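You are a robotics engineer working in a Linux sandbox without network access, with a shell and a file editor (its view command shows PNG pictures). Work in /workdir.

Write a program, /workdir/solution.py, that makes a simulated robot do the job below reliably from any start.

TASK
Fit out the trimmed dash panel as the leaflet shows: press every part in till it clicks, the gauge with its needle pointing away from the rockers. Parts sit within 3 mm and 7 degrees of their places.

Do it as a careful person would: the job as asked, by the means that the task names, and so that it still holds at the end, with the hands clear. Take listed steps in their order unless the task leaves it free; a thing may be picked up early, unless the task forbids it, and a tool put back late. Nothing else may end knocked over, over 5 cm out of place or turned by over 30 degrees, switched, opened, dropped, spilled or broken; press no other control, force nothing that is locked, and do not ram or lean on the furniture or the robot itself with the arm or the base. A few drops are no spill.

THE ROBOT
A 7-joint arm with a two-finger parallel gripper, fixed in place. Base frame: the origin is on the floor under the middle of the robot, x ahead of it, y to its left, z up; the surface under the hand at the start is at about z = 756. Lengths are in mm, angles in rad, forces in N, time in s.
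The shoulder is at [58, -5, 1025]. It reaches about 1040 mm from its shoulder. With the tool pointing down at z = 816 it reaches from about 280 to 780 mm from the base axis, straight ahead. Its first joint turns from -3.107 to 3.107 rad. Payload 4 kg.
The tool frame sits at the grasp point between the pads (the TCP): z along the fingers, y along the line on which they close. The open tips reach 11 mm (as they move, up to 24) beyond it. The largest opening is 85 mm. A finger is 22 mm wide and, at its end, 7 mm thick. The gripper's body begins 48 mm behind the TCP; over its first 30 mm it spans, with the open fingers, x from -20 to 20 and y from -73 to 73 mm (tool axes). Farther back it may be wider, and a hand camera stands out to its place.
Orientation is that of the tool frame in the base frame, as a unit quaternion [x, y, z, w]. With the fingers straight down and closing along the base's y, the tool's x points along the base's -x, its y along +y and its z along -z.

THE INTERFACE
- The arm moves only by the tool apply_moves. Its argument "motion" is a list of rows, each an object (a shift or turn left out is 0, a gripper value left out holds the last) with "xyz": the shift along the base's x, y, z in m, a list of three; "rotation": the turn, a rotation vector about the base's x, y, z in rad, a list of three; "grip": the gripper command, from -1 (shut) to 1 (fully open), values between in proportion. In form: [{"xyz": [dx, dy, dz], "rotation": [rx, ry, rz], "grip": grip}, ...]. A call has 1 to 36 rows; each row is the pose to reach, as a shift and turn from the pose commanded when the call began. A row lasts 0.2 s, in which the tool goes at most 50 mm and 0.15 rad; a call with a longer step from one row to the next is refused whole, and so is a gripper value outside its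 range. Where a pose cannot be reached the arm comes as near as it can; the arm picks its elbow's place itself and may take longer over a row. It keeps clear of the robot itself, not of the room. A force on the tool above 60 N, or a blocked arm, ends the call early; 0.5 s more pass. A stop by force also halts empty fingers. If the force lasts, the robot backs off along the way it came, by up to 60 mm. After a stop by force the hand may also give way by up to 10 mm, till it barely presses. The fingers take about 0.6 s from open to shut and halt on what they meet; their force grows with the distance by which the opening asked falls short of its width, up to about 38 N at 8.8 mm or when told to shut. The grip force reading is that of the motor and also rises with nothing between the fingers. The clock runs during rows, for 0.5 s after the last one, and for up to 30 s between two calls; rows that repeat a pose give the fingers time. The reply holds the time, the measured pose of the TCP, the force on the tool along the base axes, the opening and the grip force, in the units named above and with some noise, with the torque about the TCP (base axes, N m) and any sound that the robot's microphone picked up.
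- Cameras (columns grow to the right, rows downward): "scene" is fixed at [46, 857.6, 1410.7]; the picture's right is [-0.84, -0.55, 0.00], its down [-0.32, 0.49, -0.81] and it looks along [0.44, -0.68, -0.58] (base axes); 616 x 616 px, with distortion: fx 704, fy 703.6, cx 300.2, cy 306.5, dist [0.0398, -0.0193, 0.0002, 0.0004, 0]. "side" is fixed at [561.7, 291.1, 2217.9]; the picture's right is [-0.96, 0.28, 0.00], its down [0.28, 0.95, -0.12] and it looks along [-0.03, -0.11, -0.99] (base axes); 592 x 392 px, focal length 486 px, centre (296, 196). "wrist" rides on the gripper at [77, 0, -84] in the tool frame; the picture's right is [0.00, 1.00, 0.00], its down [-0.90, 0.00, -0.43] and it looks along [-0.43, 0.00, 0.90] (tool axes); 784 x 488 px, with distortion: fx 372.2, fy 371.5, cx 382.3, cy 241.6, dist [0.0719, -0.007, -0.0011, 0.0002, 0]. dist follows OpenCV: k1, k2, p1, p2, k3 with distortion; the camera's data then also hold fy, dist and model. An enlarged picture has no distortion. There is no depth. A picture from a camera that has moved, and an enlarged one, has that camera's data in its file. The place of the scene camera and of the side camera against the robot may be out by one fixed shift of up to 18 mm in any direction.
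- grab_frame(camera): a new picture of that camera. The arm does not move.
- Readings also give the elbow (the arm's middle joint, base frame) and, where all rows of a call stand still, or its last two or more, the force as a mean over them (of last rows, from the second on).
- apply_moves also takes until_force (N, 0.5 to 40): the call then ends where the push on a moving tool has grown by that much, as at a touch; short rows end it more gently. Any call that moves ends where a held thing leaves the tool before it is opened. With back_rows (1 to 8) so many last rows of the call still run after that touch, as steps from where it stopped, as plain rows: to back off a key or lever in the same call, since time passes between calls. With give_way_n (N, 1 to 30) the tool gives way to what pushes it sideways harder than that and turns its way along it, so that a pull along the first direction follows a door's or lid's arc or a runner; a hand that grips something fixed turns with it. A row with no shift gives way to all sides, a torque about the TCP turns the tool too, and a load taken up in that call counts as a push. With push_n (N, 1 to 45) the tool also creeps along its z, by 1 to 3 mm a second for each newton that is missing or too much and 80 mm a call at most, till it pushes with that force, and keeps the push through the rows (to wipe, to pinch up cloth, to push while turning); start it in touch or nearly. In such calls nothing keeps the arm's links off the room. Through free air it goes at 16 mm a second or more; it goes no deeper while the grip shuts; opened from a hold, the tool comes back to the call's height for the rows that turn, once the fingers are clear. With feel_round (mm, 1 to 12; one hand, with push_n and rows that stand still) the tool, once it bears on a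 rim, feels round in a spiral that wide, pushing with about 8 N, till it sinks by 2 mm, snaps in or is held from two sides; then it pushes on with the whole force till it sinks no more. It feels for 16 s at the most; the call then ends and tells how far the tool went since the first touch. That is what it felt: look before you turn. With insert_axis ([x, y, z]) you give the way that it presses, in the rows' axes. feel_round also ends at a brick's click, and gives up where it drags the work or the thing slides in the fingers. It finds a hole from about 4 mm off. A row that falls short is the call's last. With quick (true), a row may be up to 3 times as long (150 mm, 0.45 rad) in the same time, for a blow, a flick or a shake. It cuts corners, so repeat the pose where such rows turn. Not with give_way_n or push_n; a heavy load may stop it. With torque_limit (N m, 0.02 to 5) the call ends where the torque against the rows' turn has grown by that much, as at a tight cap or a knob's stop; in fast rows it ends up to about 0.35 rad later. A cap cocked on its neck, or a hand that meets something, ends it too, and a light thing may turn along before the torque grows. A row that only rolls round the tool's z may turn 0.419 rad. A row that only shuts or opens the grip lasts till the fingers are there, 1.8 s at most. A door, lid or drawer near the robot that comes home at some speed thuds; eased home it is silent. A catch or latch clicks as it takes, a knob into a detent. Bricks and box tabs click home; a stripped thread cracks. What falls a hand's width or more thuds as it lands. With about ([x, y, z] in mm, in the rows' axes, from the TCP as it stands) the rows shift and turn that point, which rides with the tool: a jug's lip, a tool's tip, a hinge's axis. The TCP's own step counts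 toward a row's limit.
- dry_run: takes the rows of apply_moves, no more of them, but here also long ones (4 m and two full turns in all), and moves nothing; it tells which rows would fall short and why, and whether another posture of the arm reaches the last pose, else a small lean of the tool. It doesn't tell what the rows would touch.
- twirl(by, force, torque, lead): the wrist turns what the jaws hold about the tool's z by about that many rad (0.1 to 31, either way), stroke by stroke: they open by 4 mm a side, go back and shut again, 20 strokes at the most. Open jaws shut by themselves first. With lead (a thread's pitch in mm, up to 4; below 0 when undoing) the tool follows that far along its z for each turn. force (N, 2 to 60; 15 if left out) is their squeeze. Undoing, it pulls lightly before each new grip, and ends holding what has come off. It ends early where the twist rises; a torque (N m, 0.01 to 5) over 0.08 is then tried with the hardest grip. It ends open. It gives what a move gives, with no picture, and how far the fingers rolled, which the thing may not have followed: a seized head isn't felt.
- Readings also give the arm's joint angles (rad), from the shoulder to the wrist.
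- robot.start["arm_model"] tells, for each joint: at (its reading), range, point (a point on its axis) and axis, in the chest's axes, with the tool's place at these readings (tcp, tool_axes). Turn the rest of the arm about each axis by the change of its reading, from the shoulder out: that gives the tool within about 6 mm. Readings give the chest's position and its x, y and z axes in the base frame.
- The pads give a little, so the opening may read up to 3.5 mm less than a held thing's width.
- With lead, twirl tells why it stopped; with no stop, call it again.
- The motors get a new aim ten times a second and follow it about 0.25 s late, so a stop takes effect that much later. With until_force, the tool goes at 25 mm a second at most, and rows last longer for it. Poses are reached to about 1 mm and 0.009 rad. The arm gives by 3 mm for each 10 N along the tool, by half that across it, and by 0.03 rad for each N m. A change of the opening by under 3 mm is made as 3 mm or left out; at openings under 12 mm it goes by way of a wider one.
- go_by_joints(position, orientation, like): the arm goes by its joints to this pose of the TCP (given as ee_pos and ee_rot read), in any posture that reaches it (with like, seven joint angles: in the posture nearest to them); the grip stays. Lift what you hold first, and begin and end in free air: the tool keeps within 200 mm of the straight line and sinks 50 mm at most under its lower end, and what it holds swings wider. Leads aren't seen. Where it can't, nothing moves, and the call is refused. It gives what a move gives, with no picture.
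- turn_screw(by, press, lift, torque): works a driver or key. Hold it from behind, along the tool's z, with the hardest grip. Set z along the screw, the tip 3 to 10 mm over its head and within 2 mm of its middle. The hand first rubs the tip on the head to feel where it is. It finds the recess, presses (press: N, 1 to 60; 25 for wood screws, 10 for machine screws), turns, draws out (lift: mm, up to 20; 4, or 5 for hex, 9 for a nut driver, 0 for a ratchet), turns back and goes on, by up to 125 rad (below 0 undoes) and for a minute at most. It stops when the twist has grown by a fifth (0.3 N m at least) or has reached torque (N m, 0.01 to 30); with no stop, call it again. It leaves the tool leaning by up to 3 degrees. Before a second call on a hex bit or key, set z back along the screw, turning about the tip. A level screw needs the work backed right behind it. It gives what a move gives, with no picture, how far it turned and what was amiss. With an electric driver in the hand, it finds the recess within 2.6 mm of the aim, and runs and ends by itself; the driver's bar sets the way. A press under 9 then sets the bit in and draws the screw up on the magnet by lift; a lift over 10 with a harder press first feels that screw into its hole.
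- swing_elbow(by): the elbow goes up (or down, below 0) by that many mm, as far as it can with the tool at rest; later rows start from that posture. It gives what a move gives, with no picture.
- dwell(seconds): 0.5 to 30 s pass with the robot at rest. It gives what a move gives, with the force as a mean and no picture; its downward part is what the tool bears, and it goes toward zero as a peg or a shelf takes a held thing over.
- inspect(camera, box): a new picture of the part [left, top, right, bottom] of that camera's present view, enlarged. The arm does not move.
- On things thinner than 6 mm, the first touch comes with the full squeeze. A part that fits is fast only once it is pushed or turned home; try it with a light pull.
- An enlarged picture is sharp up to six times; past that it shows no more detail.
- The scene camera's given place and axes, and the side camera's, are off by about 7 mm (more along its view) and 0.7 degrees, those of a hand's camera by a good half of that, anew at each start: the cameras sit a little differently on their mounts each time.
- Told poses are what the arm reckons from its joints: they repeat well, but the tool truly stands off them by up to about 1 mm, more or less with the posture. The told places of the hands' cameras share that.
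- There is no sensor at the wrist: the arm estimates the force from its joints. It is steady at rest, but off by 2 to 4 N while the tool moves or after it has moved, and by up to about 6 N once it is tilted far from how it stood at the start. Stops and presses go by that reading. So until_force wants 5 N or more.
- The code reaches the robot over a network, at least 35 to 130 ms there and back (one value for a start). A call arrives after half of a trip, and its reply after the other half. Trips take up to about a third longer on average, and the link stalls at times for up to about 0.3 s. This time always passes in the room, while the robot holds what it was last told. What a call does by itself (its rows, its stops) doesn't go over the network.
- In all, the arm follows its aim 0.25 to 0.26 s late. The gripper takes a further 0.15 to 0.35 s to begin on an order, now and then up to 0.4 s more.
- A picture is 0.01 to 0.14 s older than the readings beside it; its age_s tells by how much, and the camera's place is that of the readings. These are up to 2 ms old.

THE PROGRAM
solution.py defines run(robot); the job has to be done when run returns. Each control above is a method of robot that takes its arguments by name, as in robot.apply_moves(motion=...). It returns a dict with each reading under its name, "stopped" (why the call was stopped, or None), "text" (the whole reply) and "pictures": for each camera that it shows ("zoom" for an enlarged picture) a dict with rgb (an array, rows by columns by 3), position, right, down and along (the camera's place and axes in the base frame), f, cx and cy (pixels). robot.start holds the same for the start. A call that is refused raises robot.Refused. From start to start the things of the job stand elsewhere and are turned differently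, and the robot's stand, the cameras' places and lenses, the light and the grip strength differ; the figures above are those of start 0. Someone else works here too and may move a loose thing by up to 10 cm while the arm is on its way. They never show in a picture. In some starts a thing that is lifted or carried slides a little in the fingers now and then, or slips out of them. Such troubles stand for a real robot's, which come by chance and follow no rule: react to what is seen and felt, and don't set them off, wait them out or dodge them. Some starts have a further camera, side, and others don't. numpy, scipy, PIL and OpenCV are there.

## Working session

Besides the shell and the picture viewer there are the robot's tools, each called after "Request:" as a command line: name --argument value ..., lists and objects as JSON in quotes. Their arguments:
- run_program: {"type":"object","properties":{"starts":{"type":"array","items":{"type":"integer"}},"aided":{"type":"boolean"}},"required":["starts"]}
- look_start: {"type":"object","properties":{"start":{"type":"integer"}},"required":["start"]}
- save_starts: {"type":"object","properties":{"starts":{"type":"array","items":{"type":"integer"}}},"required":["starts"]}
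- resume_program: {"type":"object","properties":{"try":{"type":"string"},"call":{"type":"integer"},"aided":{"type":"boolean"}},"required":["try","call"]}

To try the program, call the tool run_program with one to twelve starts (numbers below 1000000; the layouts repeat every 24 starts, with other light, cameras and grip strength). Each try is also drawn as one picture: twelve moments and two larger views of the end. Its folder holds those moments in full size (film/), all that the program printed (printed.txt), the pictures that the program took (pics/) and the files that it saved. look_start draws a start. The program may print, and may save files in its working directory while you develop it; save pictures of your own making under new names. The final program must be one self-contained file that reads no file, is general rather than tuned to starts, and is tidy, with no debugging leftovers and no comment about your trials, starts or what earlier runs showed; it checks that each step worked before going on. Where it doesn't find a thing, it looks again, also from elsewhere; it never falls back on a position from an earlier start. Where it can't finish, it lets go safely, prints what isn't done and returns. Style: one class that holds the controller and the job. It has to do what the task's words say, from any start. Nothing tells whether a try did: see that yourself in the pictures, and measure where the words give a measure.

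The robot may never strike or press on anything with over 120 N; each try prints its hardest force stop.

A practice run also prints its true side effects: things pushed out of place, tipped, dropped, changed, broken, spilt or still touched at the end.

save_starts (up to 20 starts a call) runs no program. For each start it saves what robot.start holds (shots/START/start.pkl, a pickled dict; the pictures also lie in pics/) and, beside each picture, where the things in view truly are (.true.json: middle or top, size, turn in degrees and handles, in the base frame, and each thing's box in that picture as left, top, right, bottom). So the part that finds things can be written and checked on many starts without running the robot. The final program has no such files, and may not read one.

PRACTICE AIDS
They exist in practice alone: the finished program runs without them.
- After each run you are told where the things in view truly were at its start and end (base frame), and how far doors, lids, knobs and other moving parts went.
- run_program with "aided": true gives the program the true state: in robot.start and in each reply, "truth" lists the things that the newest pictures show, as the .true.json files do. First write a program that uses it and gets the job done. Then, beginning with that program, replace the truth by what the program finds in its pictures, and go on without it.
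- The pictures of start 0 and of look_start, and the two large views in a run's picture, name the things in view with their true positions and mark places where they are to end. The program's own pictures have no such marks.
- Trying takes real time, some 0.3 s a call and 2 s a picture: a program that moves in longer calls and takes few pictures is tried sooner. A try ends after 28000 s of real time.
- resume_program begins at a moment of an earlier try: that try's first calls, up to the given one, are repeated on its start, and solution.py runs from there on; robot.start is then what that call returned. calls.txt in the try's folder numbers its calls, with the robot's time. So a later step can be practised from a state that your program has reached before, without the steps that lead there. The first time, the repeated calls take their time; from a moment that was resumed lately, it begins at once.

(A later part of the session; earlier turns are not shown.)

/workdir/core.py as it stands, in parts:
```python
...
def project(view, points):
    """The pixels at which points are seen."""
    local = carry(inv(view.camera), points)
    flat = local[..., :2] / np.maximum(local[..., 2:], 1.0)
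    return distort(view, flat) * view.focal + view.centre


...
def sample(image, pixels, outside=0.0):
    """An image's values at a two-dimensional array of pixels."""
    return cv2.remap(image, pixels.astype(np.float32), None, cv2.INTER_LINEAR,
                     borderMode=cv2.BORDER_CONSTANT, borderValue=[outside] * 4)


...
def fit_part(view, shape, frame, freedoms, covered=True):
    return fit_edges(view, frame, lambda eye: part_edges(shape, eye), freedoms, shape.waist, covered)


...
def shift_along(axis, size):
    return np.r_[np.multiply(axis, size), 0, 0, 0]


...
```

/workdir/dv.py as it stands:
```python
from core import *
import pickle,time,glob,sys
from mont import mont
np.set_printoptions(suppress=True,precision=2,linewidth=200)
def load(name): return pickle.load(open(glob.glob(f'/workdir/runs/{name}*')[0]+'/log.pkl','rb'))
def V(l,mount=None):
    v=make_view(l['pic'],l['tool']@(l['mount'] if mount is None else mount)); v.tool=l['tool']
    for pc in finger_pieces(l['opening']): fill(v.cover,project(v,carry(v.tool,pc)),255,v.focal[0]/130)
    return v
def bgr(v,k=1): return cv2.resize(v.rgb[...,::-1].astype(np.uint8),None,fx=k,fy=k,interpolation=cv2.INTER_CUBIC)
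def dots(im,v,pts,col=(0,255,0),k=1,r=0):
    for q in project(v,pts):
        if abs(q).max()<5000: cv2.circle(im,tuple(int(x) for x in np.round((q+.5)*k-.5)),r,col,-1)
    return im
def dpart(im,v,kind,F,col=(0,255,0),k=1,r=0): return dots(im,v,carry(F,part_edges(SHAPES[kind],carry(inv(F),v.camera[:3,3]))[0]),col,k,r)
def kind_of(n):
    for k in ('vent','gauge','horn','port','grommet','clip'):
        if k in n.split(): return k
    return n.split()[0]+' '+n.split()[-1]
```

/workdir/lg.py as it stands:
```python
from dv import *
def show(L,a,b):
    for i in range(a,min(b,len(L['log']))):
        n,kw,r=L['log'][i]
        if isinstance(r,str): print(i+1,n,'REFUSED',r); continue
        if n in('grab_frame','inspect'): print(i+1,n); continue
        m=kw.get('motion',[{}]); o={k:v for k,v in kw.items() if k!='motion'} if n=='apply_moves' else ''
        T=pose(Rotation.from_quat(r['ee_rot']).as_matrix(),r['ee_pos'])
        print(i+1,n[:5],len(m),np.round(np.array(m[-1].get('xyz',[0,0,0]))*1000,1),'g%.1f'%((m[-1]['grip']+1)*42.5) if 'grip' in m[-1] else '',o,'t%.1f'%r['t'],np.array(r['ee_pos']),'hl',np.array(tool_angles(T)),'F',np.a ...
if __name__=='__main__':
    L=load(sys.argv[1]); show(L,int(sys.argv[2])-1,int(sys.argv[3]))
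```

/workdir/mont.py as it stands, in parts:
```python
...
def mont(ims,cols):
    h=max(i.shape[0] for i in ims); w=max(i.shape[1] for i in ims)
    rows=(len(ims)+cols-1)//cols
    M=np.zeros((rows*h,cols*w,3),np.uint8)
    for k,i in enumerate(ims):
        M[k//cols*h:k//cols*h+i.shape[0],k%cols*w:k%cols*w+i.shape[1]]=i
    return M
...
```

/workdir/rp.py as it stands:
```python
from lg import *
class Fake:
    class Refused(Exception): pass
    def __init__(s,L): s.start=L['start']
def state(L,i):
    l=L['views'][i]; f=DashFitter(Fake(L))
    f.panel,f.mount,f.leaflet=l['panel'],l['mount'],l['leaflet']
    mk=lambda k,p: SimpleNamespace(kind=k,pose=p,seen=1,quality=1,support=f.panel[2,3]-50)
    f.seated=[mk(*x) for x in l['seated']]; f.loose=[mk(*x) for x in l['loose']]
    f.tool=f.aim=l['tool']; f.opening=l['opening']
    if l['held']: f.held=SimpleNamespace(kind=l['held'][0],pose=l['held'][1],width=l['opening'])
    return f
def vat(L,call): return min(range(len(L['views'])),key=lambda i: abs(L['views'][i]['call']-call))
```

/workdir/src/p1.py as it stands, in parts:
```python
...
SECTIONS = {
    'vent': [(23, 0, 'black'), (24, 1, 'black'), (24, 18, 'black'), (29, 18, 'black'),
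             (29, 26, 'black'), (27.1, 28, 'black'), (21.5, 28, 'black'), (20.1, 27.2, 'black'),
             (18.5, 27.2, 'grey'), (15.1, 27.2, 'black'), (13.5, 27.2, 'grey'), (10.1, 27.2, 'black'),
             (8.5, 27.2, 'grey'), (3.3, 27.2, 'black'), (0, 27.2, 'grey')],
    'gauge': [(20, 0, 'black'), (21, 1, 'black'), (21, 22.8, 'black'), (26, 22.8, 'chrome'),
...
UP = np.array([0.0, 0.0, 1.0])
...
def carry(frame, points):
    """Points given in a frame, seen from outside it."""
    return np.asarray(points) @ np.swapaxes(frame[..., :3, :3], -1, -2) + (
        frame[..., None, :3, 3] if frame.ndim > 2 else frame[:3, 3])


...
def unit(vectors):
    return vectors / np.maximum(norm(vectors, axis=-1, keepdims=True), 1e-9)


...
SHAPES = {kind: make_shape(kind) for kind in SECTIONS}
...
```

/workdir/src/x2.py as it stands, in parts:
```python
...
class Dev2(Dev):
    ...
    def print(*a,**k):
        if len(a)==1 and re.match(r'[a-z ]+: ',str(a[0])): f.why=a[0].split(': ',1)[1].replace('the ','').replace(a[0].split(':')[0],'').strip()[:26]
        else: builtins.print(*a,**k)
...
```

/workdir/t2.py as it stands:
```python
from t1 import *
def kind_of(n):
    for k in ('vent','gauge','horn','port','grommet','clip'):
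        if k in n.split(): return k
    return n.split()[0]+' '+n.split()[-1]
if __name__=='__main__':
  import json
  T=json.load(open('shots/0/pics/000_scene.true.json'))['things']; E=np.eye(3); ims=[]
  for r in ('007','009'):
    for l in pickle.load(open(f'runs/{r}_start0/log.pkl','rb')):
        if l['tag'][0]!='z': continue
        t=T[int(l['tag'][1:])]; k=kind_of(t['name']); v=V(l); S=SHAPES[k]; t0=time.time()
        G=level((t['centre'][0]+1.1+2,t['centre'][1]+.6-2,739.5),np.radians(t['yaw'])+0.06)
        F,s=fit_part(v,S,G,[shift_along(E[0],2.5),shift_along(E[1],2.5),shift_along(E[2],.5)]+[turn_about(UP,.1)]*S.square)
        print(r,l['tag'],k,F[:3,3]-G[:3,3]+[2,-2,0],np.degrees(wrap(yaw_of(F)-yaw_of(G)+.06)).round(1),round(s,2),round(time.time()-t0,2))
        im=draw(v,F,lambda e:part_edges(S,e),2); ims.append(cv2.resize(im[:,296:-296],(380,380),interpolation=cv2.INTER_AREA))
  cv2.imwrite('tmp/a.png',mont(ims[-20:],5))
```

```bash
cd /workdir && cat runs/013_start2/trace.txt; echo; cat runs/013_start3/trace.txt; echo; cat runs/013_start0/trace.txt; cat mont.py
```

```text
vent #23 35s x0.87 c(-0.3 -0.2 -0.0) l0.1,w-0.4,b8.6 h(-0.0 -0.0 -0.1 -0) p(-0.2 -0.3 -0.3) e(0.2 -0.6) snap@26
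vent #43 30s x0.85 c(-0.1 0.1 0.0) l0.0,w-1.1,b9.1 h(-0.0 -0.0 -0.1 -0) p(0.3 0.7 -0.1) e(0.3 -0.7) snap@26
gauge #63 41s x0.62 c(-0.5 -0.7 -0.1) l0.2,w-0.5,b7.8 h(0.8 -0.0 -1.0 0) p(0.2 0.9 -0.0) e(0.4 -0.3) H0.62/-1 snap@24
red lens #85 30s x0.72 c(-0.4 -0.1 0.0) l0.0,w-0.4,b8.5 h(-1.7 -0.0 2.2 -0) p(0.0 1.0 -0.2) F e(-1.6 -0.0) snap@18
yellow lens #105 44s x0.68 c(-0.1 -0.2 0.0) l0.0,w-0.4,b9.0 h(-1.8 -0.0 2.1 -0) p(-0.2 0.8 -0.1) F[] e(-1.7 -0.5) snap@20
green lens #123 33s x0.68 c(0.1 -0.1 0.0) l0.0,w-0.4,b9.3 h(-0.5 -0.1 0.1 -1) p(0.4 0.9 -0.3) F e(-3.2 0.1) snap@21
blue lens #143 26s x0.68 c(-0.3 -0.2 0.0) l0.0,w0.0,b9.0 h(-1.5 -0.0 2.3 -0) p(-0.8 0.2 -0.2) e(-0.8 0.3) snap@20
red rocker #161 30s x0.65 c(-0.5 0.0 0.0) l0.0,w0.0,b8.7 h(-0.6 0.1 -0.1 0) p(-0.2 -0.3 0.0) F e(-0.8 0.4) snap@21
yellow rocker #181 27s x0.67 c(-0.4 -0.2 -0.0) l0.0,w0.0,b9.0 h(-0.1 0.0 -0.1 0) p(0.1 -0.5 0.0) e(-0.1 0.3) snap@22
green rocker #198 26s x0.69 c(-0.7 0.1 0.0) l0.0,w0.0,b8.6 h(-0.0 0.1 -0.1 0) p(0.4 -0.4 -0.1) e(-0.3 0.2) snap@24
blue rocker #217 24s x0.74 c(-0.1 0.2 0.0) l0.0,w0.0,b8.7 h(-0.5 0.0 -0.1 -0) p(0.7 0.1 0.0) e(-0.4 -0.3) snap@23
horn #234 28s x0.67 c(-0.0 -0.4 0.0) l0.0,w-0.5,b9.1 h(-0.2 -0.0 0.1 -0) p(-0.2 -0.9 -0.1) e(0.8 0.1) snap@19
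port #253 46s x0.76 c(-0.3 -0.2 -0.0) l0.0,w-1.8,b9.0 h(-0.3 -0.0 -0.1 -0) p(1.2 0.3 -0.1) F[] e(-0.6 0.3) snap@21
grommet #273 66s x0.77 c(-0.4 0.3 0.0) l0.0,w-0.6,b6.8 STOP#281[the held thing left the to] R#281[stopped in row 5: held thi] H- S x0.08^ x0.33!0.0^ x- x0.82 c(-0.8 -0.2 -0.0) l0.0,w-2.1,b6.5 h(-0.6 0.0 -0.1 -1) p(0.2 -1.5 -0.0) e(0.1 -0.2) snap@22
grommet #309 527s x0.38!-1.0 x- x- x- x- x- x0.56!0.1 R#325[is no longer where it was] H- S x- x- x0.36 x- x- x0.56!0.1 R#344[is no longer where it was] H- S x- x- x0.75!0.3 R#355[no room to grasp] H- S x- x0.41!-1.0 x- x- x- x0.57!0.1 c(5.9 3.2 -5.0) R#377[is no longer where it was] H- S x- x0.74!0.3 R#386[no room to grasp] H- S x- x- x0.39^ x0.24^ x0.31^ x- x- x0.75!0.3 R#407[no room to grasp] H- S x- x0.37^ x- x0.72!0.3 R#421[no room to grasp] H- S x- x0.43!-1.0 x- x- x- x- x0.78clip x- x0.81clip x- x- x0.54!0.1 R#452[is no longer where it was] H- S x- x- x- x0.72!0.3 R#465[no room to grasp] H- S x- x- x- x0.74!0.3 R#478[no room to grasp] H- S x- x- x0.75!0.3 R#489[no room to grasp] H- S x- x- x- x0.74!0.3 R#502[no room to grasp] H- S x- x- x- x0.76!0.3 R#515[no room to grasp] H- S x- x0.39!-1.0 x- x- x- x- x0.52!0.1 c(6.0 1.8 -5.1) R#539[is no longer where it was]

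vent #23 48s x0.89 R#27[is no longer where it was] H- S x0.89 c(-0.1 0.0 0.0) l0.0,w-0.8,b8.6 h(-0.2 0.4 -0.2 -0) p(0.3 0.4 0.0) e(-0.0 -0.4) snap@23
vent #52 28s x0.89 c(-0.3 0.0 -0.0) l0.0,w-0.3,b8.5 h(0.1 0.4 -0.1 -0) p(0.4 0.5 0.1) e(-0.2 0.0) snap@24
gauge #71 31s x0.58 c(-0.2 -0.2 -0.1) l0.5,w-0.5,b8.6 h(0.4 0.4 -0.9 -0) p(-0.1 0.7 0.0) e(0.5 0.1) H0.60/2 snap@24
red lens #91 23s x0.60 c(-0.1 -0.0 -0.0) l0.0,w-0.3,b8.9 h(-0.5 0.4 0.1 -1) p(0.2 0.4 -0.0) e(0.2 -0.0) snap@20
yellow lens #108 26s x0.62 c(0.0 -0.2 -0.0) l0.0,w-0.3,b9.0 h(-1.8 0.4 2.1 -1) p(0.3 0.3 0.1) F e(-0.8 0.4) snap@19
green lens #126 28s x0.67 c(-0.6 -0.1 0.0) l0.0,w-0.3,b9.1 h(-1.8 0.4 2.0 -0) p(0.7 -0.1 -0.0) F e(-2.8 -1.8) snap@19
blue lens #146 26s x0.61 c(-0.1 0.0 0.0) l0.0,w-0.3,b9.0 h(-0.8 0.4 0.1 -1) p(-0.5 0.8 0.1) e(-0.9 0.0) snap@20
red rocker #165 30s x0.77 c(-0.4 -0.1 -0.1) l0.2,w-0.1,b8.8 h(0.2 0.5 -0.1 0) p(-0.3 1.2 0.2) e(-0.4 -0.3) snap@21
yellow rocker #183 28s x0.70 c(-0.3 -0.1 -0.0) l0.1,w-0.1,b8.6 h(0.1 0.5 -0.1 -0) p(-0.5 1.0 0.1) e(0.2 -0.2) snap@22
green rocker #202 24s x0.74 c(-0.7 -0.2 0.0) l0.0,w-0.1,b8.8 h(-0.3 0.4 -0.1 0) p(0.1 0.4 0.2) e(-0.8 0.1) snap@21
blue rocker #219 28s x0.75 c(-0.2 0.2 0.0) l0.0,w-0.4,b9.0 h(1.3 0.4 0.2 -1) p(0.9 0.6 0.2) e(0.4 0.2) snap@20
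horn #237 28s x0.66 c(0.1 -0.2 -0.0) l0.0,w-0.4,b8.4 h(-0.2 0.4 -0.1 -0) p(0.6 0.0 0.0) e(-1.0 0.2) snap@19
port #255 24s x0.77 c(-0.4 -0.2 0.0) l0.0,w-2.4,b8.7 h(0.6 0.4 8.1 -0) p(0.6 -0.1 0.1) e(-0.0 0.4) snap@20
grommet #272 47s x0.85 c(-0.3 0.1 -0.0) l0.0,w-0.4,b6.1 h(-0.2 0.4 -0.2 -1) p(1.2 0.4 0.0) F[] e(-0.3 0.4) snap@30
grommet #293 103s x0.78 c(-0.6 0.0 -0.0) l0.0,w-2.5,b6.6 h(-0.2 0.4 -2.7 -1) R#302[must be grasped anew] DOWN#303 h(-0.0 0.0 -0.0 -0) H- S x0.92 c(0.0 0.5 -0.0) l0.0,w-1.5,b7.1 h(-0.6 0.4 -2.3 -1) R#321[must be grasped anew] DOWN#322 h(-0.0 0.0 -0.0 0) H- S x0.93 c(-0.3 0.4 -0.0) l0.0,w-1.5,b6.4 h(0.0 0.4 -0.1 -1) p(-0.1 -0.4 0.0) F[] e(-1.4 -1.2) snap@30
clip #353 24s x0.75 c(-0.0 0.0 -0.0) l0.0,w0.1,b8.9 h(-0.2 0.4 0.0 -1) p(0.1 0.4 -0.0) e(0.1 -0.4) snap@16
clip #371 27s x0.78 c(-0.5 0.2 0.0) l0.0,w0.1,b9.0 h(0.1 0.4 0.0 -1) h(-0.1 0.0 0.0 -0) p(-0.6 -0.4 0.0) e(-0.4 -0.1) snap@15
clip #390 24s x0.73 c(0.1 0.1 0.0) l0.0,w-0.4,b8.9 h(-0.7 0.5 -0.0 -1) p(0.0 1.4 -0.0) e(-0.5 0.1) snap@22
clip #409 26s x0.79 c(0.1 0.1 -0.0) l0.0,w-0.4,b9.2 h(-0.5 0.4 -0.0 -1) p(-0.8 0.5 -0.0) e(0.3 0.1) snap@21

vent #23 32s x0.90 c(0.2 0.1 0.0) l0.0,w0.1,b8.0 h(0.0 0.2 -0.1 -0) p(0.5 0.0 0.2) e(0.2 0.5) snap@22
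vent #41 28s x0.88 c(-0.3 0.3 0.0) l0.0,w-0.9,b8.3 h(-0.1 0.2 -0.2 -0) p(0.7 0.3 0.1) e(-0.6 -0.3) snap@26
gauge #61 39s x0.63 c(-0.6 0.3 -0.0) l0.0,w-0.3,b8.8 h(1.1 0.2 -1.1 -0) p(0.7 0.5 0.2) e(0.5 0.4) H0.60/2 snap@24
red lens #83 24s x0.68 c(0.1 -0.2 -0.0) l0.0,w-0.3,b8.5 h(-0.7 0.1 0.1 -1) p(0.7 0.0 0.0) e(-0.2 -0.2) snap@18
yellow lens #100 29s x0.66 c(-0.2 0.1 0.0) l0.0,w-0.3,b9.1 h(-1.7 0.1 1.8 -1) p(0.9 0.1 0.0) F e(-3.4 -1.4) snap@19
green lens #118 33s x0.65 c(0.1 0.0 -0.0) l0.0,w-0.3,b8.3 h(-2.1 0.2 2.0 -1) p(-0.6 0.6 0.2) F e(-2.4 1.7) snap@18
blue lens #138 24s x0.69 c(0.0 -0.3 0.0) l0.0,w-0.3,b8.9 h(-0.9 0.2 0.1 -1) p(-0.5 -0.9 0.1) e(0.1 0.0) snap@17
red rocker #155 27s x0.73 c(-0.5 -0.1 0.0) l0.0,w0.0,b8.6 h(-0.1 0.1 -0.2 -0) p(-0.1 -0.3 0.1) e(-0.5 -0.2) snap@21
yellow rocker #172 28s x0.74 c(-0.6 -0.1 -0.0) l0.0,w0.0,b8.8 h(-0.5 0.1 -0.2 0) p(-0.2 -0.3 0.1) e(-0.4 -0.2) snap@19
green rocker #190 27s x0.74 c(-0.7 -0.1 -0.0) l0.0,w0.0,b9.2 h(-0.1 0.1 -0.1 0) p(-0.0 -0.6 0.1) e(-0.6 0.2) snap@22
blue rocker #209 26s x0.75 c(-0.5 -0.2 0.0) l0.0,w0.0,b8.9 h(-0.2 0.1 -0.2 -0) p(0.2 -0.2 0.1) e(-0.4 -0.5) snap@21
horn #228 28s x0.63 c(-0.4 -0.2 -0.0) l0.0,w-0.4,b8.2 h(-0.1 0.2 -0.1 -1) p(0.0 -0.6 0.0) e(0.1 -0.3) snap@17
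port #247 26s x0.77 c(0.0 -0.1 0.0) l0.1,w-0.4,b8.8 h(-0.3 0.2 -0.1 -1) p(0.7 -0.5 0.1) e(0.4 -0.5) snap@20
grommet #264 44s x0.78 c(-0.5 0.1 -0.0) l0.0,w-2.5,b6.8 h(0.0 0.2 -0.0 -1) p(0.7 -0.4 0.0) F[] e(-0.8 0.5) snap@24
grommet #285 44s x0.88 c(0.0 0.0 0.0) l0.2,w-2.2,b4.7 h(0.7 0.0 -1.4 -0) p(0.9 -0.8 0.0) F[] e(1.7 -0.8) snap@22
clip #306 25s x0.81 c(-0.7 -0.0 0.0) l0.0,w0.0,b8.8 h(0.0 0.1 -0.0 -1) p(-0.6 0.7 -0.0) e(0.1 0.1) snap@19
clip #324 25s x0.82 c(-0.1 -0.0 0.0) l0.0,w-0.4,b8.9 h(-0.1 0.0 -0.0 -1) p(1.2 0.7 -0.0) e(-0.5 -0.7) snap@16
clip #343 22s x0.80 c(-0.1 0.1 0.0) l0.0,w-0.4,b8.9 h(-0.9 0.0 -0.1 -1) p(-0.3 -0.1 -0.0) e(-0.7 -0.1) snap@17
clip #360 25s x0.80 c(-0.2 -0.1 -0.0) l0.0,w-0.4,b8.5 h(-0.3 0.0 -0.1 -1) p(0.9 0.1 -0.0) e(0.3 -0.1) snap@22
import pickle,cv2,numpy as np,sys
def mont(ims,cols):
    h=max(i.shape[0] for i in ims); w=max(i.shape[1] for i in ims)
    rows=(len(ims)+cols-1)//cols
    M=np.zeros((rows*h,cols*w,3),np.uint8)
    for k,i in enumerate(ims):
        M[k//cols*h:k//cols*h+i.shape[0],k%cols*w:k%cols*w+i.shape[1]]=i
    return M
if __name__=='__main__':
  for cam in ['scene','wrist']:
    for b in range(0,24,6):
        ims=[]
        for s in range(b,b+6):
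            d=pickle.load(open(f'shots/{s}/start.pkl','rb'))
            im=d['pictures'][cam]['rgb'][...,::-1].copy()
            cv2.putText(im,str(s),(5,25),0,1,(0,255,255),2)
            ims.append(im)
        cv2.imwrite(f'tmp/m_{cam}_{b}.png',mont(ims,3 if cam=='scene' else 2))
  for s in range(40):
    d=pickle.load(open(f'shots/{s}/start.pkl','rb'))
    p=d['pictures']
    print(s,d['ee_pos'],d['ee_rot'],list(p),p['scene']['position'],p['scene']['f'],p['scene']['rgb'].shape,p['wrist']['f'],p['wrist']['rgb'].shape,d['chest position'],d['joint angles'])
```

View /workdir/runs/013_start2/film.png

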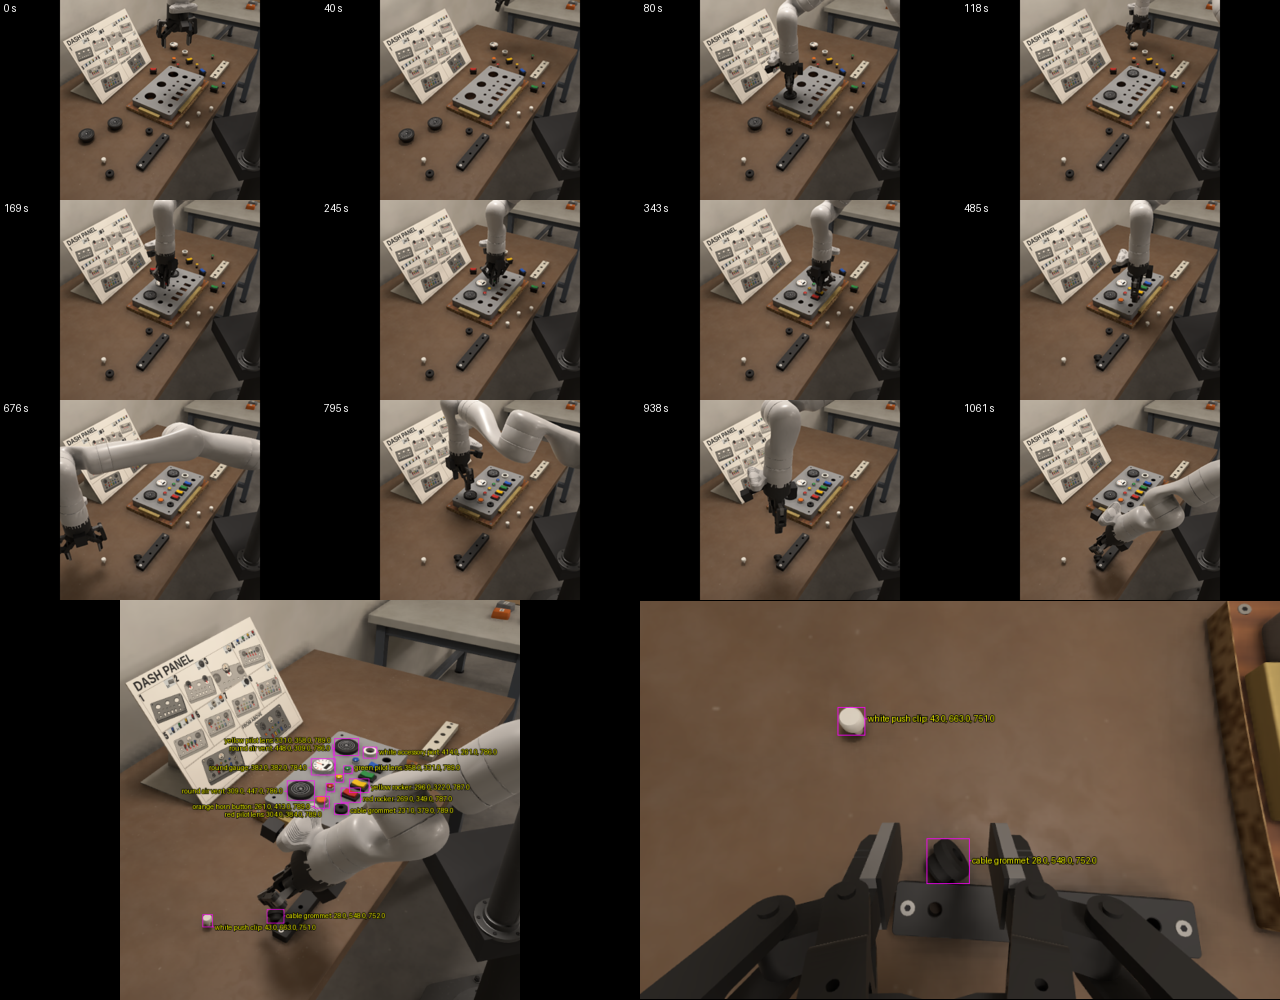

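```bash
cd /workdir && cat > g1.py <<'E'
from lg import *
def tr(L,a,b,name):
    for i in range(a-1,b):
        n,kw,r=L['log'][i]
        if isinstance(r,str): continue
        if 'ee_pos' not in r: print(i+1,n); continue
        tool=np.array(r['ee_pos'])
        ts=sorted([t for t in r.get('truth',[]) if name in t['name']],key=lambda t:norm(np.array(t['centre'])-tool))
        o={k:v for k,v in kw.items() if k!='motion'} if n=='apply_moves' else ''
        print(i+1,n[:5],o,tool,'F',np.array(r['contact_force']),'w',r['gripper_width'],r['grip_force'],(np.array(ts[0]['centre']),np.array(ts[0]['centre'])-tool,ts[0]['tilt']) if ts else '',r.get('heard',''),(r['stopped'] or '')[:60])
if __name__=='__main__':
    L=load(sys.argv[1]); print(L['panel'][:3,3]); tr(L,int(sys.argv[2]),int(sys.argv[3]),sys.argv[4])
E
python g1.py 013_start3 276 303 grommet | sed 's/array//g'; python g1.py 013_start0 268 284 grommet | sed 's/array//g'
```

```text
[421.59 349.08 789.68]
276 grab_frame
277 apply {'until_force': 7} [ 61.2 711.5 770.1] F [-1.1  2.8  1.4] w 37.7 0.0 (([ 61., 718., 749.]), ([ -0.2,   6.5, -21.1]), 0)  
278 apply {} [ 61.2 711.6 770.5] F [-1.3  2.6  1.5] w 27.6 37.4 (([ 61., 718., 749.]), ([ -0.2,   6.4, -21.5]), 0)  
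279 apply {} [ 60.6 711.8 816.1] F [-0.4  0.6 -0.6] w 27.6 37.8 (([ 61., 718., 795.]), ([  0.4,   6.2, -21.1]), 0)  
280 apply {} [302.9 372.1 856.3] F [-0.3  0.7 -0.1] w 27.6 37.8 (([303., 379., 835.]), ([  0.1,   6.9, -21.3]), 0)  
281 inspect
282 apply {} [303.1 372.4 823.6] F [ 0.6  0.1 -0.1] w 27.6 37.5 (([303., 380., 803.]), ([ -0.1,   7.6, -20.6]), 1)  
283 apply {} [302.8 372.7 823.7] F [ 0.2  1.  -0.7] w 27.6 37.4 (([303., 380., 803.]), ([  0.2,   7.3, -20.7]), 1)  
284 apply {'until_force': 6} [302.9 373.1 818.1] F [-1.4  1.4 -0.5] w 27.6 38.0 (([303., 380., 797.]), ([  0.1,   6.9, -21.1]), 1)  stopped in row 5: the force on the tool changed by as much a
285 apply {'push_n': 9, 'feel_round': 3, 'insert_axis': [0, 0, -1]} [303.4 372.6 813.9] F [-0.7  2.7  8.2] w 27.6 38.1 (([303., 380., 793.]), ([ -0.4,   7.4, -20.9]), 1)  
286 apply {} [303.4 372.6 813.9] F [0.8 2.5 0. ] w 33.5 0.2 (([303., 380., 790.]), ([ -0.4,   7.4, -23.9]), 0)  
287 apply {} [303.2 371.1 850.7] F [-0.1  1.6 -0.8] w 33.5 0.0 (([303., 380., 790.]), ([ -0.2,   8.9, -60.7]), 0)  
288 apply {} [302.8 378.1 835.9] F [-0.9  0.9  0.2] w 0.0 31.3 (([303., 380., 790.]), ([  0.2,   1.9, -45.9]), 0)  
289 apply {} [303.2 378.6 840.4] F [-2.   0.8 -0.4] w 0.0 30.5 (([303., 380., 790.]), ([ -0.2,   1.4, -50.4]), 0)  
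290 apply {'until_force': 6} [302.9 378.3 823.3] F [-0.9  0.7  2.5] w 0.0 27.7 (([303., 380., 790.]), ([  0.1,   1.7, -33.3]), 0)  stopped in row 8: the force on the tool changed by as much a
291 apply {} [303.2 378.7 822.9] F [-4.  -4.9 23.9] w 0.0 27.6 (([303., 380., 790.]), ([ -0.2,   1.3, -32.9]), 0)  
292 apply {} [302.9 378.4 822.1] F [-4.7 -6.8 30.4] w 0.0 28.1 (([303., 380., 789.]), ([  0.1,   1.6, -33.1]), 0) snap 
293 apply {} [302.6 378.5 857.7] F [-1.1  1.6 -2.4] w 0.0 30.8 (([303., 380., 789.]), ([  0.4,   1.5, -68.7]), 0)  
294 apply {} [245.9 559.2 791.2] F [-1.4 -0.3 -0.3] w 85.3 0.1 (([319., 568., 749.]), ([ 73.1,   8.8, -42.2]), 0)  
295 grab_frame
296 apply {} [320.6 567.7 790.6] F [-1.7  1.6  0.5] w 38.5 0.1 (([319., 568., 749.]), ([ -1.6,   0.3, -41.6]), 0)  
297 grab_frame
298 apply {'until_force': 7} [320.4 567.4 770.1] F [-1.2  1.7  0.8] w 38.5 0.0 (([319., 568., 749.]), ([ -1.4,   0.6, -21.1]), 0)  
299 apply {} [320.3 567.3 770.1] F [-1.1  1.6  0.9] w 25.5 38.1 (([320., 568., 749.]), ([ -0.3,   0.7, -21.1]), 0)  
300 apply {} [320.3 567.4 815.5] F [-0.7  1.8 -0.7] w 25.5 37.8 (([320., 568., 795.]), ([ -0.3,   0.6, -20.5]), 0)  
301 apply {} [451.4 230.  855.7] F [-0.5  1.8 -0.8] w 25.5 38.0 (([451., 231., 837.]), ([ -0.4,   1. , -18.7]), 0)  
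302 inspect
303 apply {} [451.3 230.9 885.9] F [-0.2  1.8 -0.1] w 25.5 38.0 (([451., 232., 867.]), ([ -0.3,   1.1, -18.9]), 0)  
[544.52 199.86 789.48]
268 grab_frame
269 apply {'until_force': 7} [698.7 303.  769.8] F [ 0.7 -0.3  0.3] w 38.1 0.0 (([700., 303., 749.]), ([  1.3,   0. , -20.8]), 0)  
270 apply {} [698.7 303.  769.7] F [ 0.6 -0.3  0.4] w 25.5 37.6 (([700., 303., 749.]), ([  1.3,   0. , -20.7]), 0)  
271 apply {} [698.4 302.7 815. ] F [-0.2 -0.3 -1.1] w 25.5 37.8 (([699., 303., 794.]), ([  0.6,   0.3, -21. ]), 0)  
272 apply {} [480.4 304.7 855.2] F [ 0.7 -0.1 -0.2] w 25.5 37.6 (([481., 305., 835.]), ([  0.6,   0.3, -20.2]), 0)  
273 inspect
274 apply {} [481.2 304.  822.7] F [0.2 0.3 0.1] w 25.5 38.0 (([482., 305., 802.]), ([  0.8,   1. , -20.7]), 1)  
275 apply {} [482.1 304.3 823.9] F [-0.1  0.2  0.1] w 25.5 38.4 (([483., 305., 804.]), ([  0.9,   0.7, -19.9]), 1)  
276 apply {'until_force': 6} [481.8 304.  817.2] F [-0.2 -0.8 -0.2] w 25.5 38.3 (([483., 305., 797.]), ([  1.2,   1. , -20.2]), 1)  stopped in row 5: the force on the tool changed by as much a
277 apply {'push_n': 9, 'feel_round': 3, 'insert_axis': [0, 0, -1]} [481.1 303.6 813.9] F [ 3.4 -0.6  8.4] w 25.5 38.2 (([483., 304., 794.]), ([  1.9,   0.4, -19.9]), 2)  
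278 apply {} [480.9 303.7 814. ] F [0.9 0.4 0.9] w 31.6 0.1 (([483., 304., 790.]), ([  2.1,   0.3, -24. ]), 0)  
279 apply {} [478.  303.1 849.1] F [0.4 0.1 1.1] w 31.6 0.1 (([483., 304., 790.]), ([  5. ,   0.9, -59.1]), 0)  
280 apply {} [478.7 304.9 834.8] F [ 0.7 -0.8  0.9] w 0.0 30.6 (([483., 304., 790.]), ([  4.3,  -0.9, -44.8]), 0)  
281 apply {} [481.3 305.3 840.5] F [0.6 0.1 0.7] w 0.0 30.9 (([483., 304., 790.]), ([  1.7,  -1.3, -50.5]), 0)  
282 apply {'until_force': 6} [482.  304.8 823.3] F [ 0.2 -0.6  1.3] w 0.0 27.2 (([483., 305., 790.]), ([  1. ,   0.2, -33.3]), 0)  stopped in row 8: the force on the tool changed by as much a
283 apply {} [482.  304.9 823. ] F [-2.7 -3.  18.7] w 0.0 27.9 (([483., 305., 790.]), ([  1. ,   0.1, -33. ]), 0)  
284 apply {} [481.7 304.8 822. ] F [-4.3 -4.3 24.3] w 0.0 28.4 (([483., 305., 789.]), ([  1.3,   0.2, -33. ]), 0) snap 
```

```bash
cd /workdir && cat refine.py | head -60; cat > h1.py <<'E'
from rp import *
ims=[]
for run,kinds in (('013_start2',('yellow lens','gauge','horn')),('013_start0',('green lens','port','blue rocker'))):
    L=load(run)
    for i,l in enumerate(L['views']):
        if 'measure_hold' in l['tag'] and l['held'][0] in kinds:
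            v=V(l); k=l['held'][0]; F=l['tool']@l['held'][1]
            c=project(v,carry(F,SHAPES[k].corners)); lo=np.maximum(c.min(0)-25,0).astype(int); hi=(c.max(0)+25).astype(int)
            s=420/max(hi-lo)
            im=bgr(v,s); im=(255*(im/255.)**0.7).astype(np.uint8); dpart(im,v,k,F,k=s,r=1)
            ims.append(im[int(lo[1]*s):int(hi[1]*s),int(lo[0]*s):int(hi[0]*s)])
cv2.imwrite('tmp/a.png',mont(ims,3))
E
python h1.py
```

```text
from t2 import *
import core,json,copy
def share(v,S,F):
    p,t,w=part_edges(S,carry(inv(F),v.camera[:3,3])); p,t=carry(F,p),t@F[:3,:3].T
    px=project(v,p); n=unit(project(v,p+.1*t)-px)[:,::-1]*[-1,1]; tol=max(.8,.22*scale_at(v,p.mean(0)))
    o,r=edge_profiles(v,px,n,4*tol,.3*tol)
    return w@(r*np.exp(-.5*(o/tol)**2)).max(1)/w.sum()
def refine(kind,obs,rows,iters=2):
    sec=[[list(r[0]) if isinstance(r[0],tuple) else r[0],r[1],r[2]] for r in SECTIONS[kind]]
    def mk():
        core.SECTIONS[kind]=[tuple(r) for r in sec]; return make_shape(kind)
    for it in range(iters+1):
        S=mk(); obs=[(v,fit_part(v,S,F,fr,False)[0],fr) for v,F,fr in obs]; print(kind,it,np.round([share(v,S,F) for v,F,_ in obs][:12],2))
        if it==iters: break
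        for i in rows:
            for j in ([0,1,2] if isinstance(sec[i][0],list) else [0,2]):
                def setp(d):
                    if j==2: sec[i][1]=round(sec[i][1]+d,2)
                    elif isinstance(sec[i][0],list): sec[i][0][j]=round(sec[i][0][j]+d,2)
                    else: sec[i][0]=round(sec[i][0]+d,2)
                sc=[]; ds=np.array([-.6,-.3,-.15,0,.15,.3,.6])
                for d in ds:
                    setp(d); S=mk(); sc.append(np.mean([share(v,S,F) for v,F,_ in obs])-abs(d)*.01); setp(-d)
                setp(float(ds[np.argmax(sc)]))
    print([(r[0],float(r[1])) for r in sec]); return obs
if __name__=='__main__':
  T=json.load(open('shots/0/pics/000_scene.true.json'))['things']; E=np.eye(3); O={}
  for r in ('007','009'):
    for l in pickle.load(open(f'runs/{r}_start0/log.pkl','rb')):
        if l['tag'][0]!='z': continue
        t=T[int(l['tag'][1:])]; k=kind_of(t['name']).replace('yellow','red'); v=V(l)
        G=level((t['centre'][0]+.3,t['centre'][1]+.3,739.5),np.radians(t['yaw']))
        O.setdefault(k,[]).append((v,G,[shift_along(E[0],2.5),shift_along(E[1],2.5),shift_along(E[2],.7)]+[turn_about(UP,.1)]*('rocker' in k)))
  for k,o in O.items(): refine(k,o,range(3,len(SECTIONS[k])-1))
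```

View /workdir/tmp/a.png

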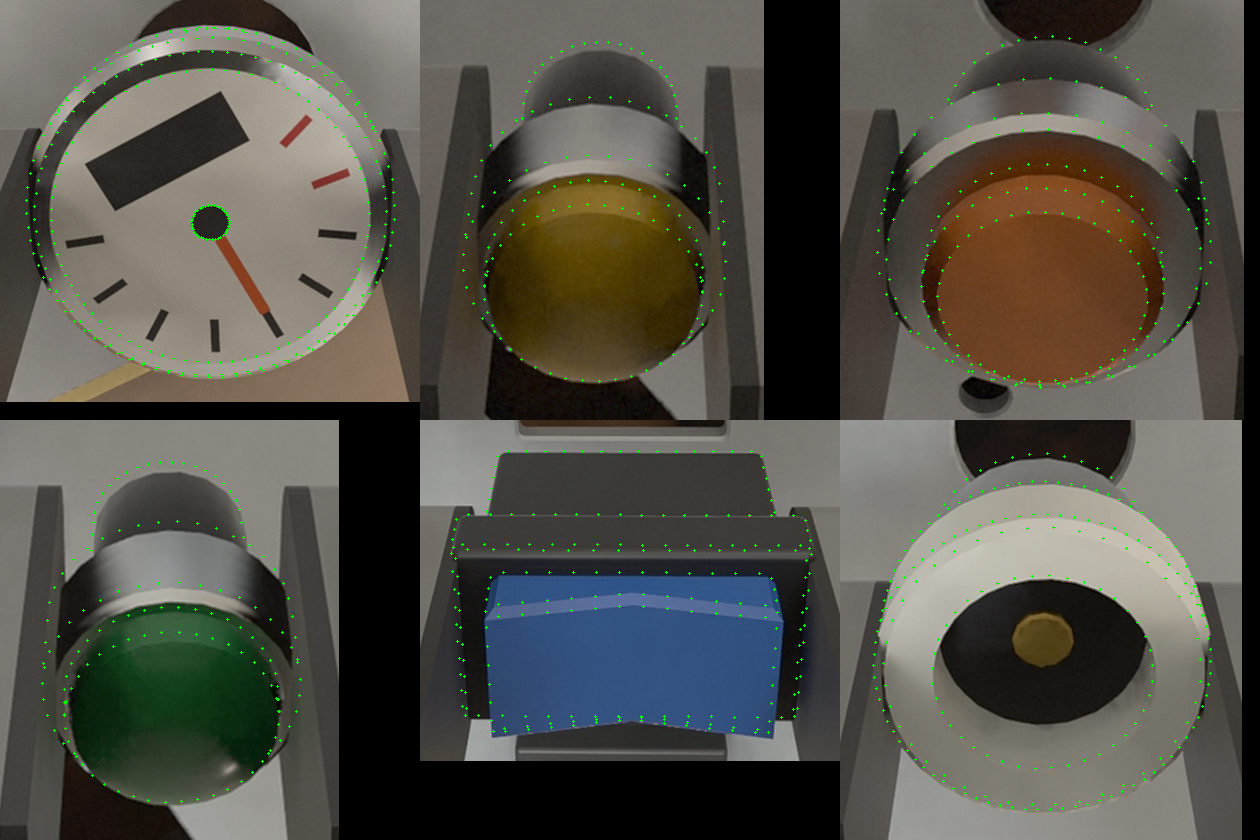

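```bash
cd /workdir && cat > h2.py <<'E'
from rp import *
# collect in-hand views with truth offsets
import collections
O=collections.defaultdict(list)
for d in sorted(glob.glob('runs/013*')):
    L=pickle.load(open(d+'/log.pkl','rb'))
    for i,l in enumerate(L['views']):
        if 'measure_hold' in l['tag'] and l['tag'][2]=='insert':
            k=l['held'][0]; F=l['tool']@l['held'][1]
            O[k.split()[-1]].append((k,{q:l[q] for q in ('pic','tool','mount','opening')},F,d[5:],l['call']))
pickle.dump(dict(O),open('tmp/inhand.pkl','wb'))
print({k:len(v) for k,v in O.items()})
ims=[]
for name in ('lens','horn','gauge','port','clip','grommet'):
    k,l,F,_,_=O[name][0]; v=V(l); S=SHAPES[k]
    # centre laterally
    F=fit_part(v,S,F,[shift_along(v.tool[:3,1],.5)],False)[0]
    rs=np.arange(1,S.halves.max()+1.5,.1); zs=np.arange(0,S.height+3,.1); M=np.zeros((len(zs),len(rs)))
    g=cv2.GaussianBlur(v.rgb,(0,0),1.2); gx=cv2.Sobel(g,-1,1,0); gy=cv2.Sobel(g,-1,0,1); br=g.mean(2)*.8+12
    a=np.arange(120)*np.pi/60; c=np.c_[np.cos(a),np.sin(a),0*a]; t=np.c_[-np.sin(a),np.cos(a),0*a]
    for j,z in enumerate(zs):
        P=carry(F,rs[:,None,None]*c+z*UP); px=project(v,P); n=unit(project(v,P+.05*t@F[:3,:3].T)-px)[...,::-1]*[-1,1]
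        e=norm(sample(gx,px)*n[...,:1]+sample(gy,px)*n[...,1:],axis=2); b=sample(br,px,50); M[j]=(e**2/(e**2+b**2)).mean(1)
    im=cv2.applyColorMap((255*M/M.max()).astype(np.uint8)[::-1],cv2.COLORMAP_INFERNO); im=cv2.resize(im,None,fx=1.5,fy=1.5)
    for r,z,_ in SECTIONS[k]: cv2.circle(im,(int((r-1)*15),int((zs[-1]-z)*15)),3,(0,255,0),1)
    ims.append(im)
    pk=np.argwhere((M==cv2.dilate(M,np.ones((9,7))))&(M>.35*M.max())); pk=sorted(pk,key=lambda p:-M[tuple(p)])[:9]
    print(name,[(round(rs[q],1),round(zs[p],1),round(M[p,q],2)) for p,q in pk])
cv2.imwrite('tmp/a.png',mont(ims,3))
E
python h2.py | sed 's/np.float64//g'
```

```text
{}Traceback (most recent call last):
  File "/workdir/h2.py", line 15, in <module>
    k,l,F,_,_=O[name][0]; v=V(l); S=SHAPES[k]
              ~~~~~~~^^^
IndexError: list index out of range
```

View /workdir/tmp/a.png

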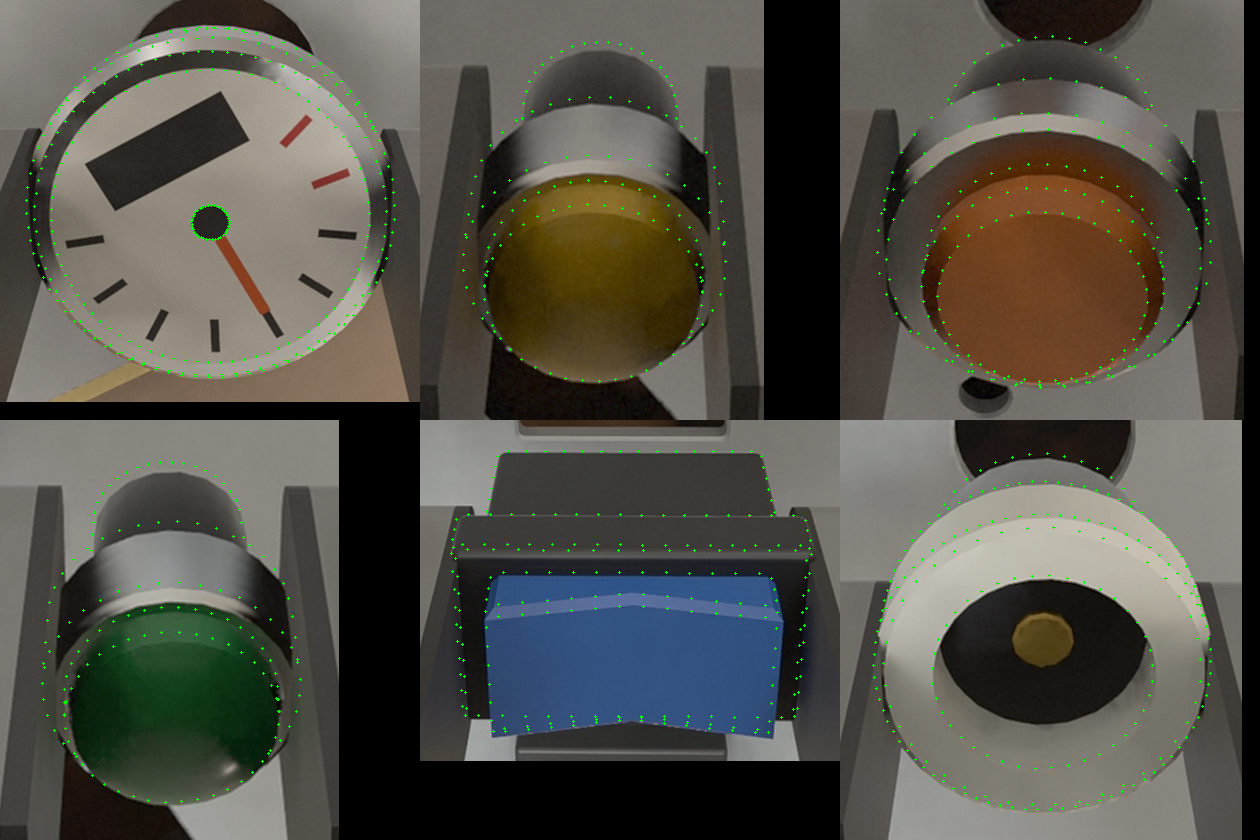

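```bash
cd /workdir && sed -i "s/ and l\['tag'\]\[2\]=='insert'//" h2.py && python h2.py | sed 's/np.float64//g'
```

```text
{'vent': 10, 'gauge': 5, 'lens': 20, 'rocker': 20, 'horn': 5, 'port': 5, 'grommet': 13, 'clip': 17}
lens [((7.1), (25.3), (0.66)), ((8.7), (23.2), (0.6)), ((6.2), (3.1), (0.53)), ((7.4), (22.7), (0.47)), ((8.9), (15.0), (0.46)), ((1.9), (13.6), (0.46)), ((8.3), (20.9), (0.45)), ((8.5), (21.4), (0.45)), ((5.9), (4.4), (0.44))]
horn [((14.0), (24.4), (0.73)), ((10.5), (27.7), (0.69)), ((9.0), (29.3), (0.62)), ((15.0), (23.2), (0.56)), ((1.4), (1.3), (0.54)), ((11.1), (26.8), (0.53)), ((15.0), (17.1), (0.49)), ((2.9), (6.9), (0.4)), ((1.0), (11.9), (0.38))]
gauge [((2.5), (30.9), (0.94)), ((24.9), (30.5), (0.69)), ((22.5), (30.6), (0.67)), ((1.3), (11.5), (0.59)), ((23.1), (32.2), (0.53)), ((26.4), (28.8), (0.52)), ((1.0), (28.5), (0.48)), ((1.0), (33.0), (0.47)), ((25.8), (27.6), (0.42))]
port [((3.1), (20.3), (0.95)), ((8.3), (23.1), (0.54)), ((10.0), (20.2), (0.51)), ((10.4), (27.8), (0.51)), ((2.2), (11.0), (0.49)), ((9.8), (26.4), (0.46)), ((1.0), (15.8), (0.44)), ((16.2), (19.5), (0.43)), ((1.4), (16.7), (0.42))]
clip [((6.6), (22.0), (0.73)), ((8.2), (20.0), (0.38)), ((8.8), (19.4), (0.35)), ((8.1), (14.0), (0.32)), ((8.2), (24.4), (0.3)), ((8.2), (21.3), (0.29)), ((8.1), (22.8), (0.29)), ((7.4), (12.6), (0.28)), ((8.7), (22.0), (0.28))]
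grommet [((4.9), (18.0), (0.89)), ((12.1), (18.2), (0.57)), ((13.5), (8.2), (0.51)), ((12.7), (17.7), (0.47)), ((14.0), (15.9), (0.41)), ((14.5), (15.3), (0.41)), ((15.4), (14.2), (0.36)), ((12.1), (5.5), (0.34)), ((1.0), (12.4), (0.31))]
```

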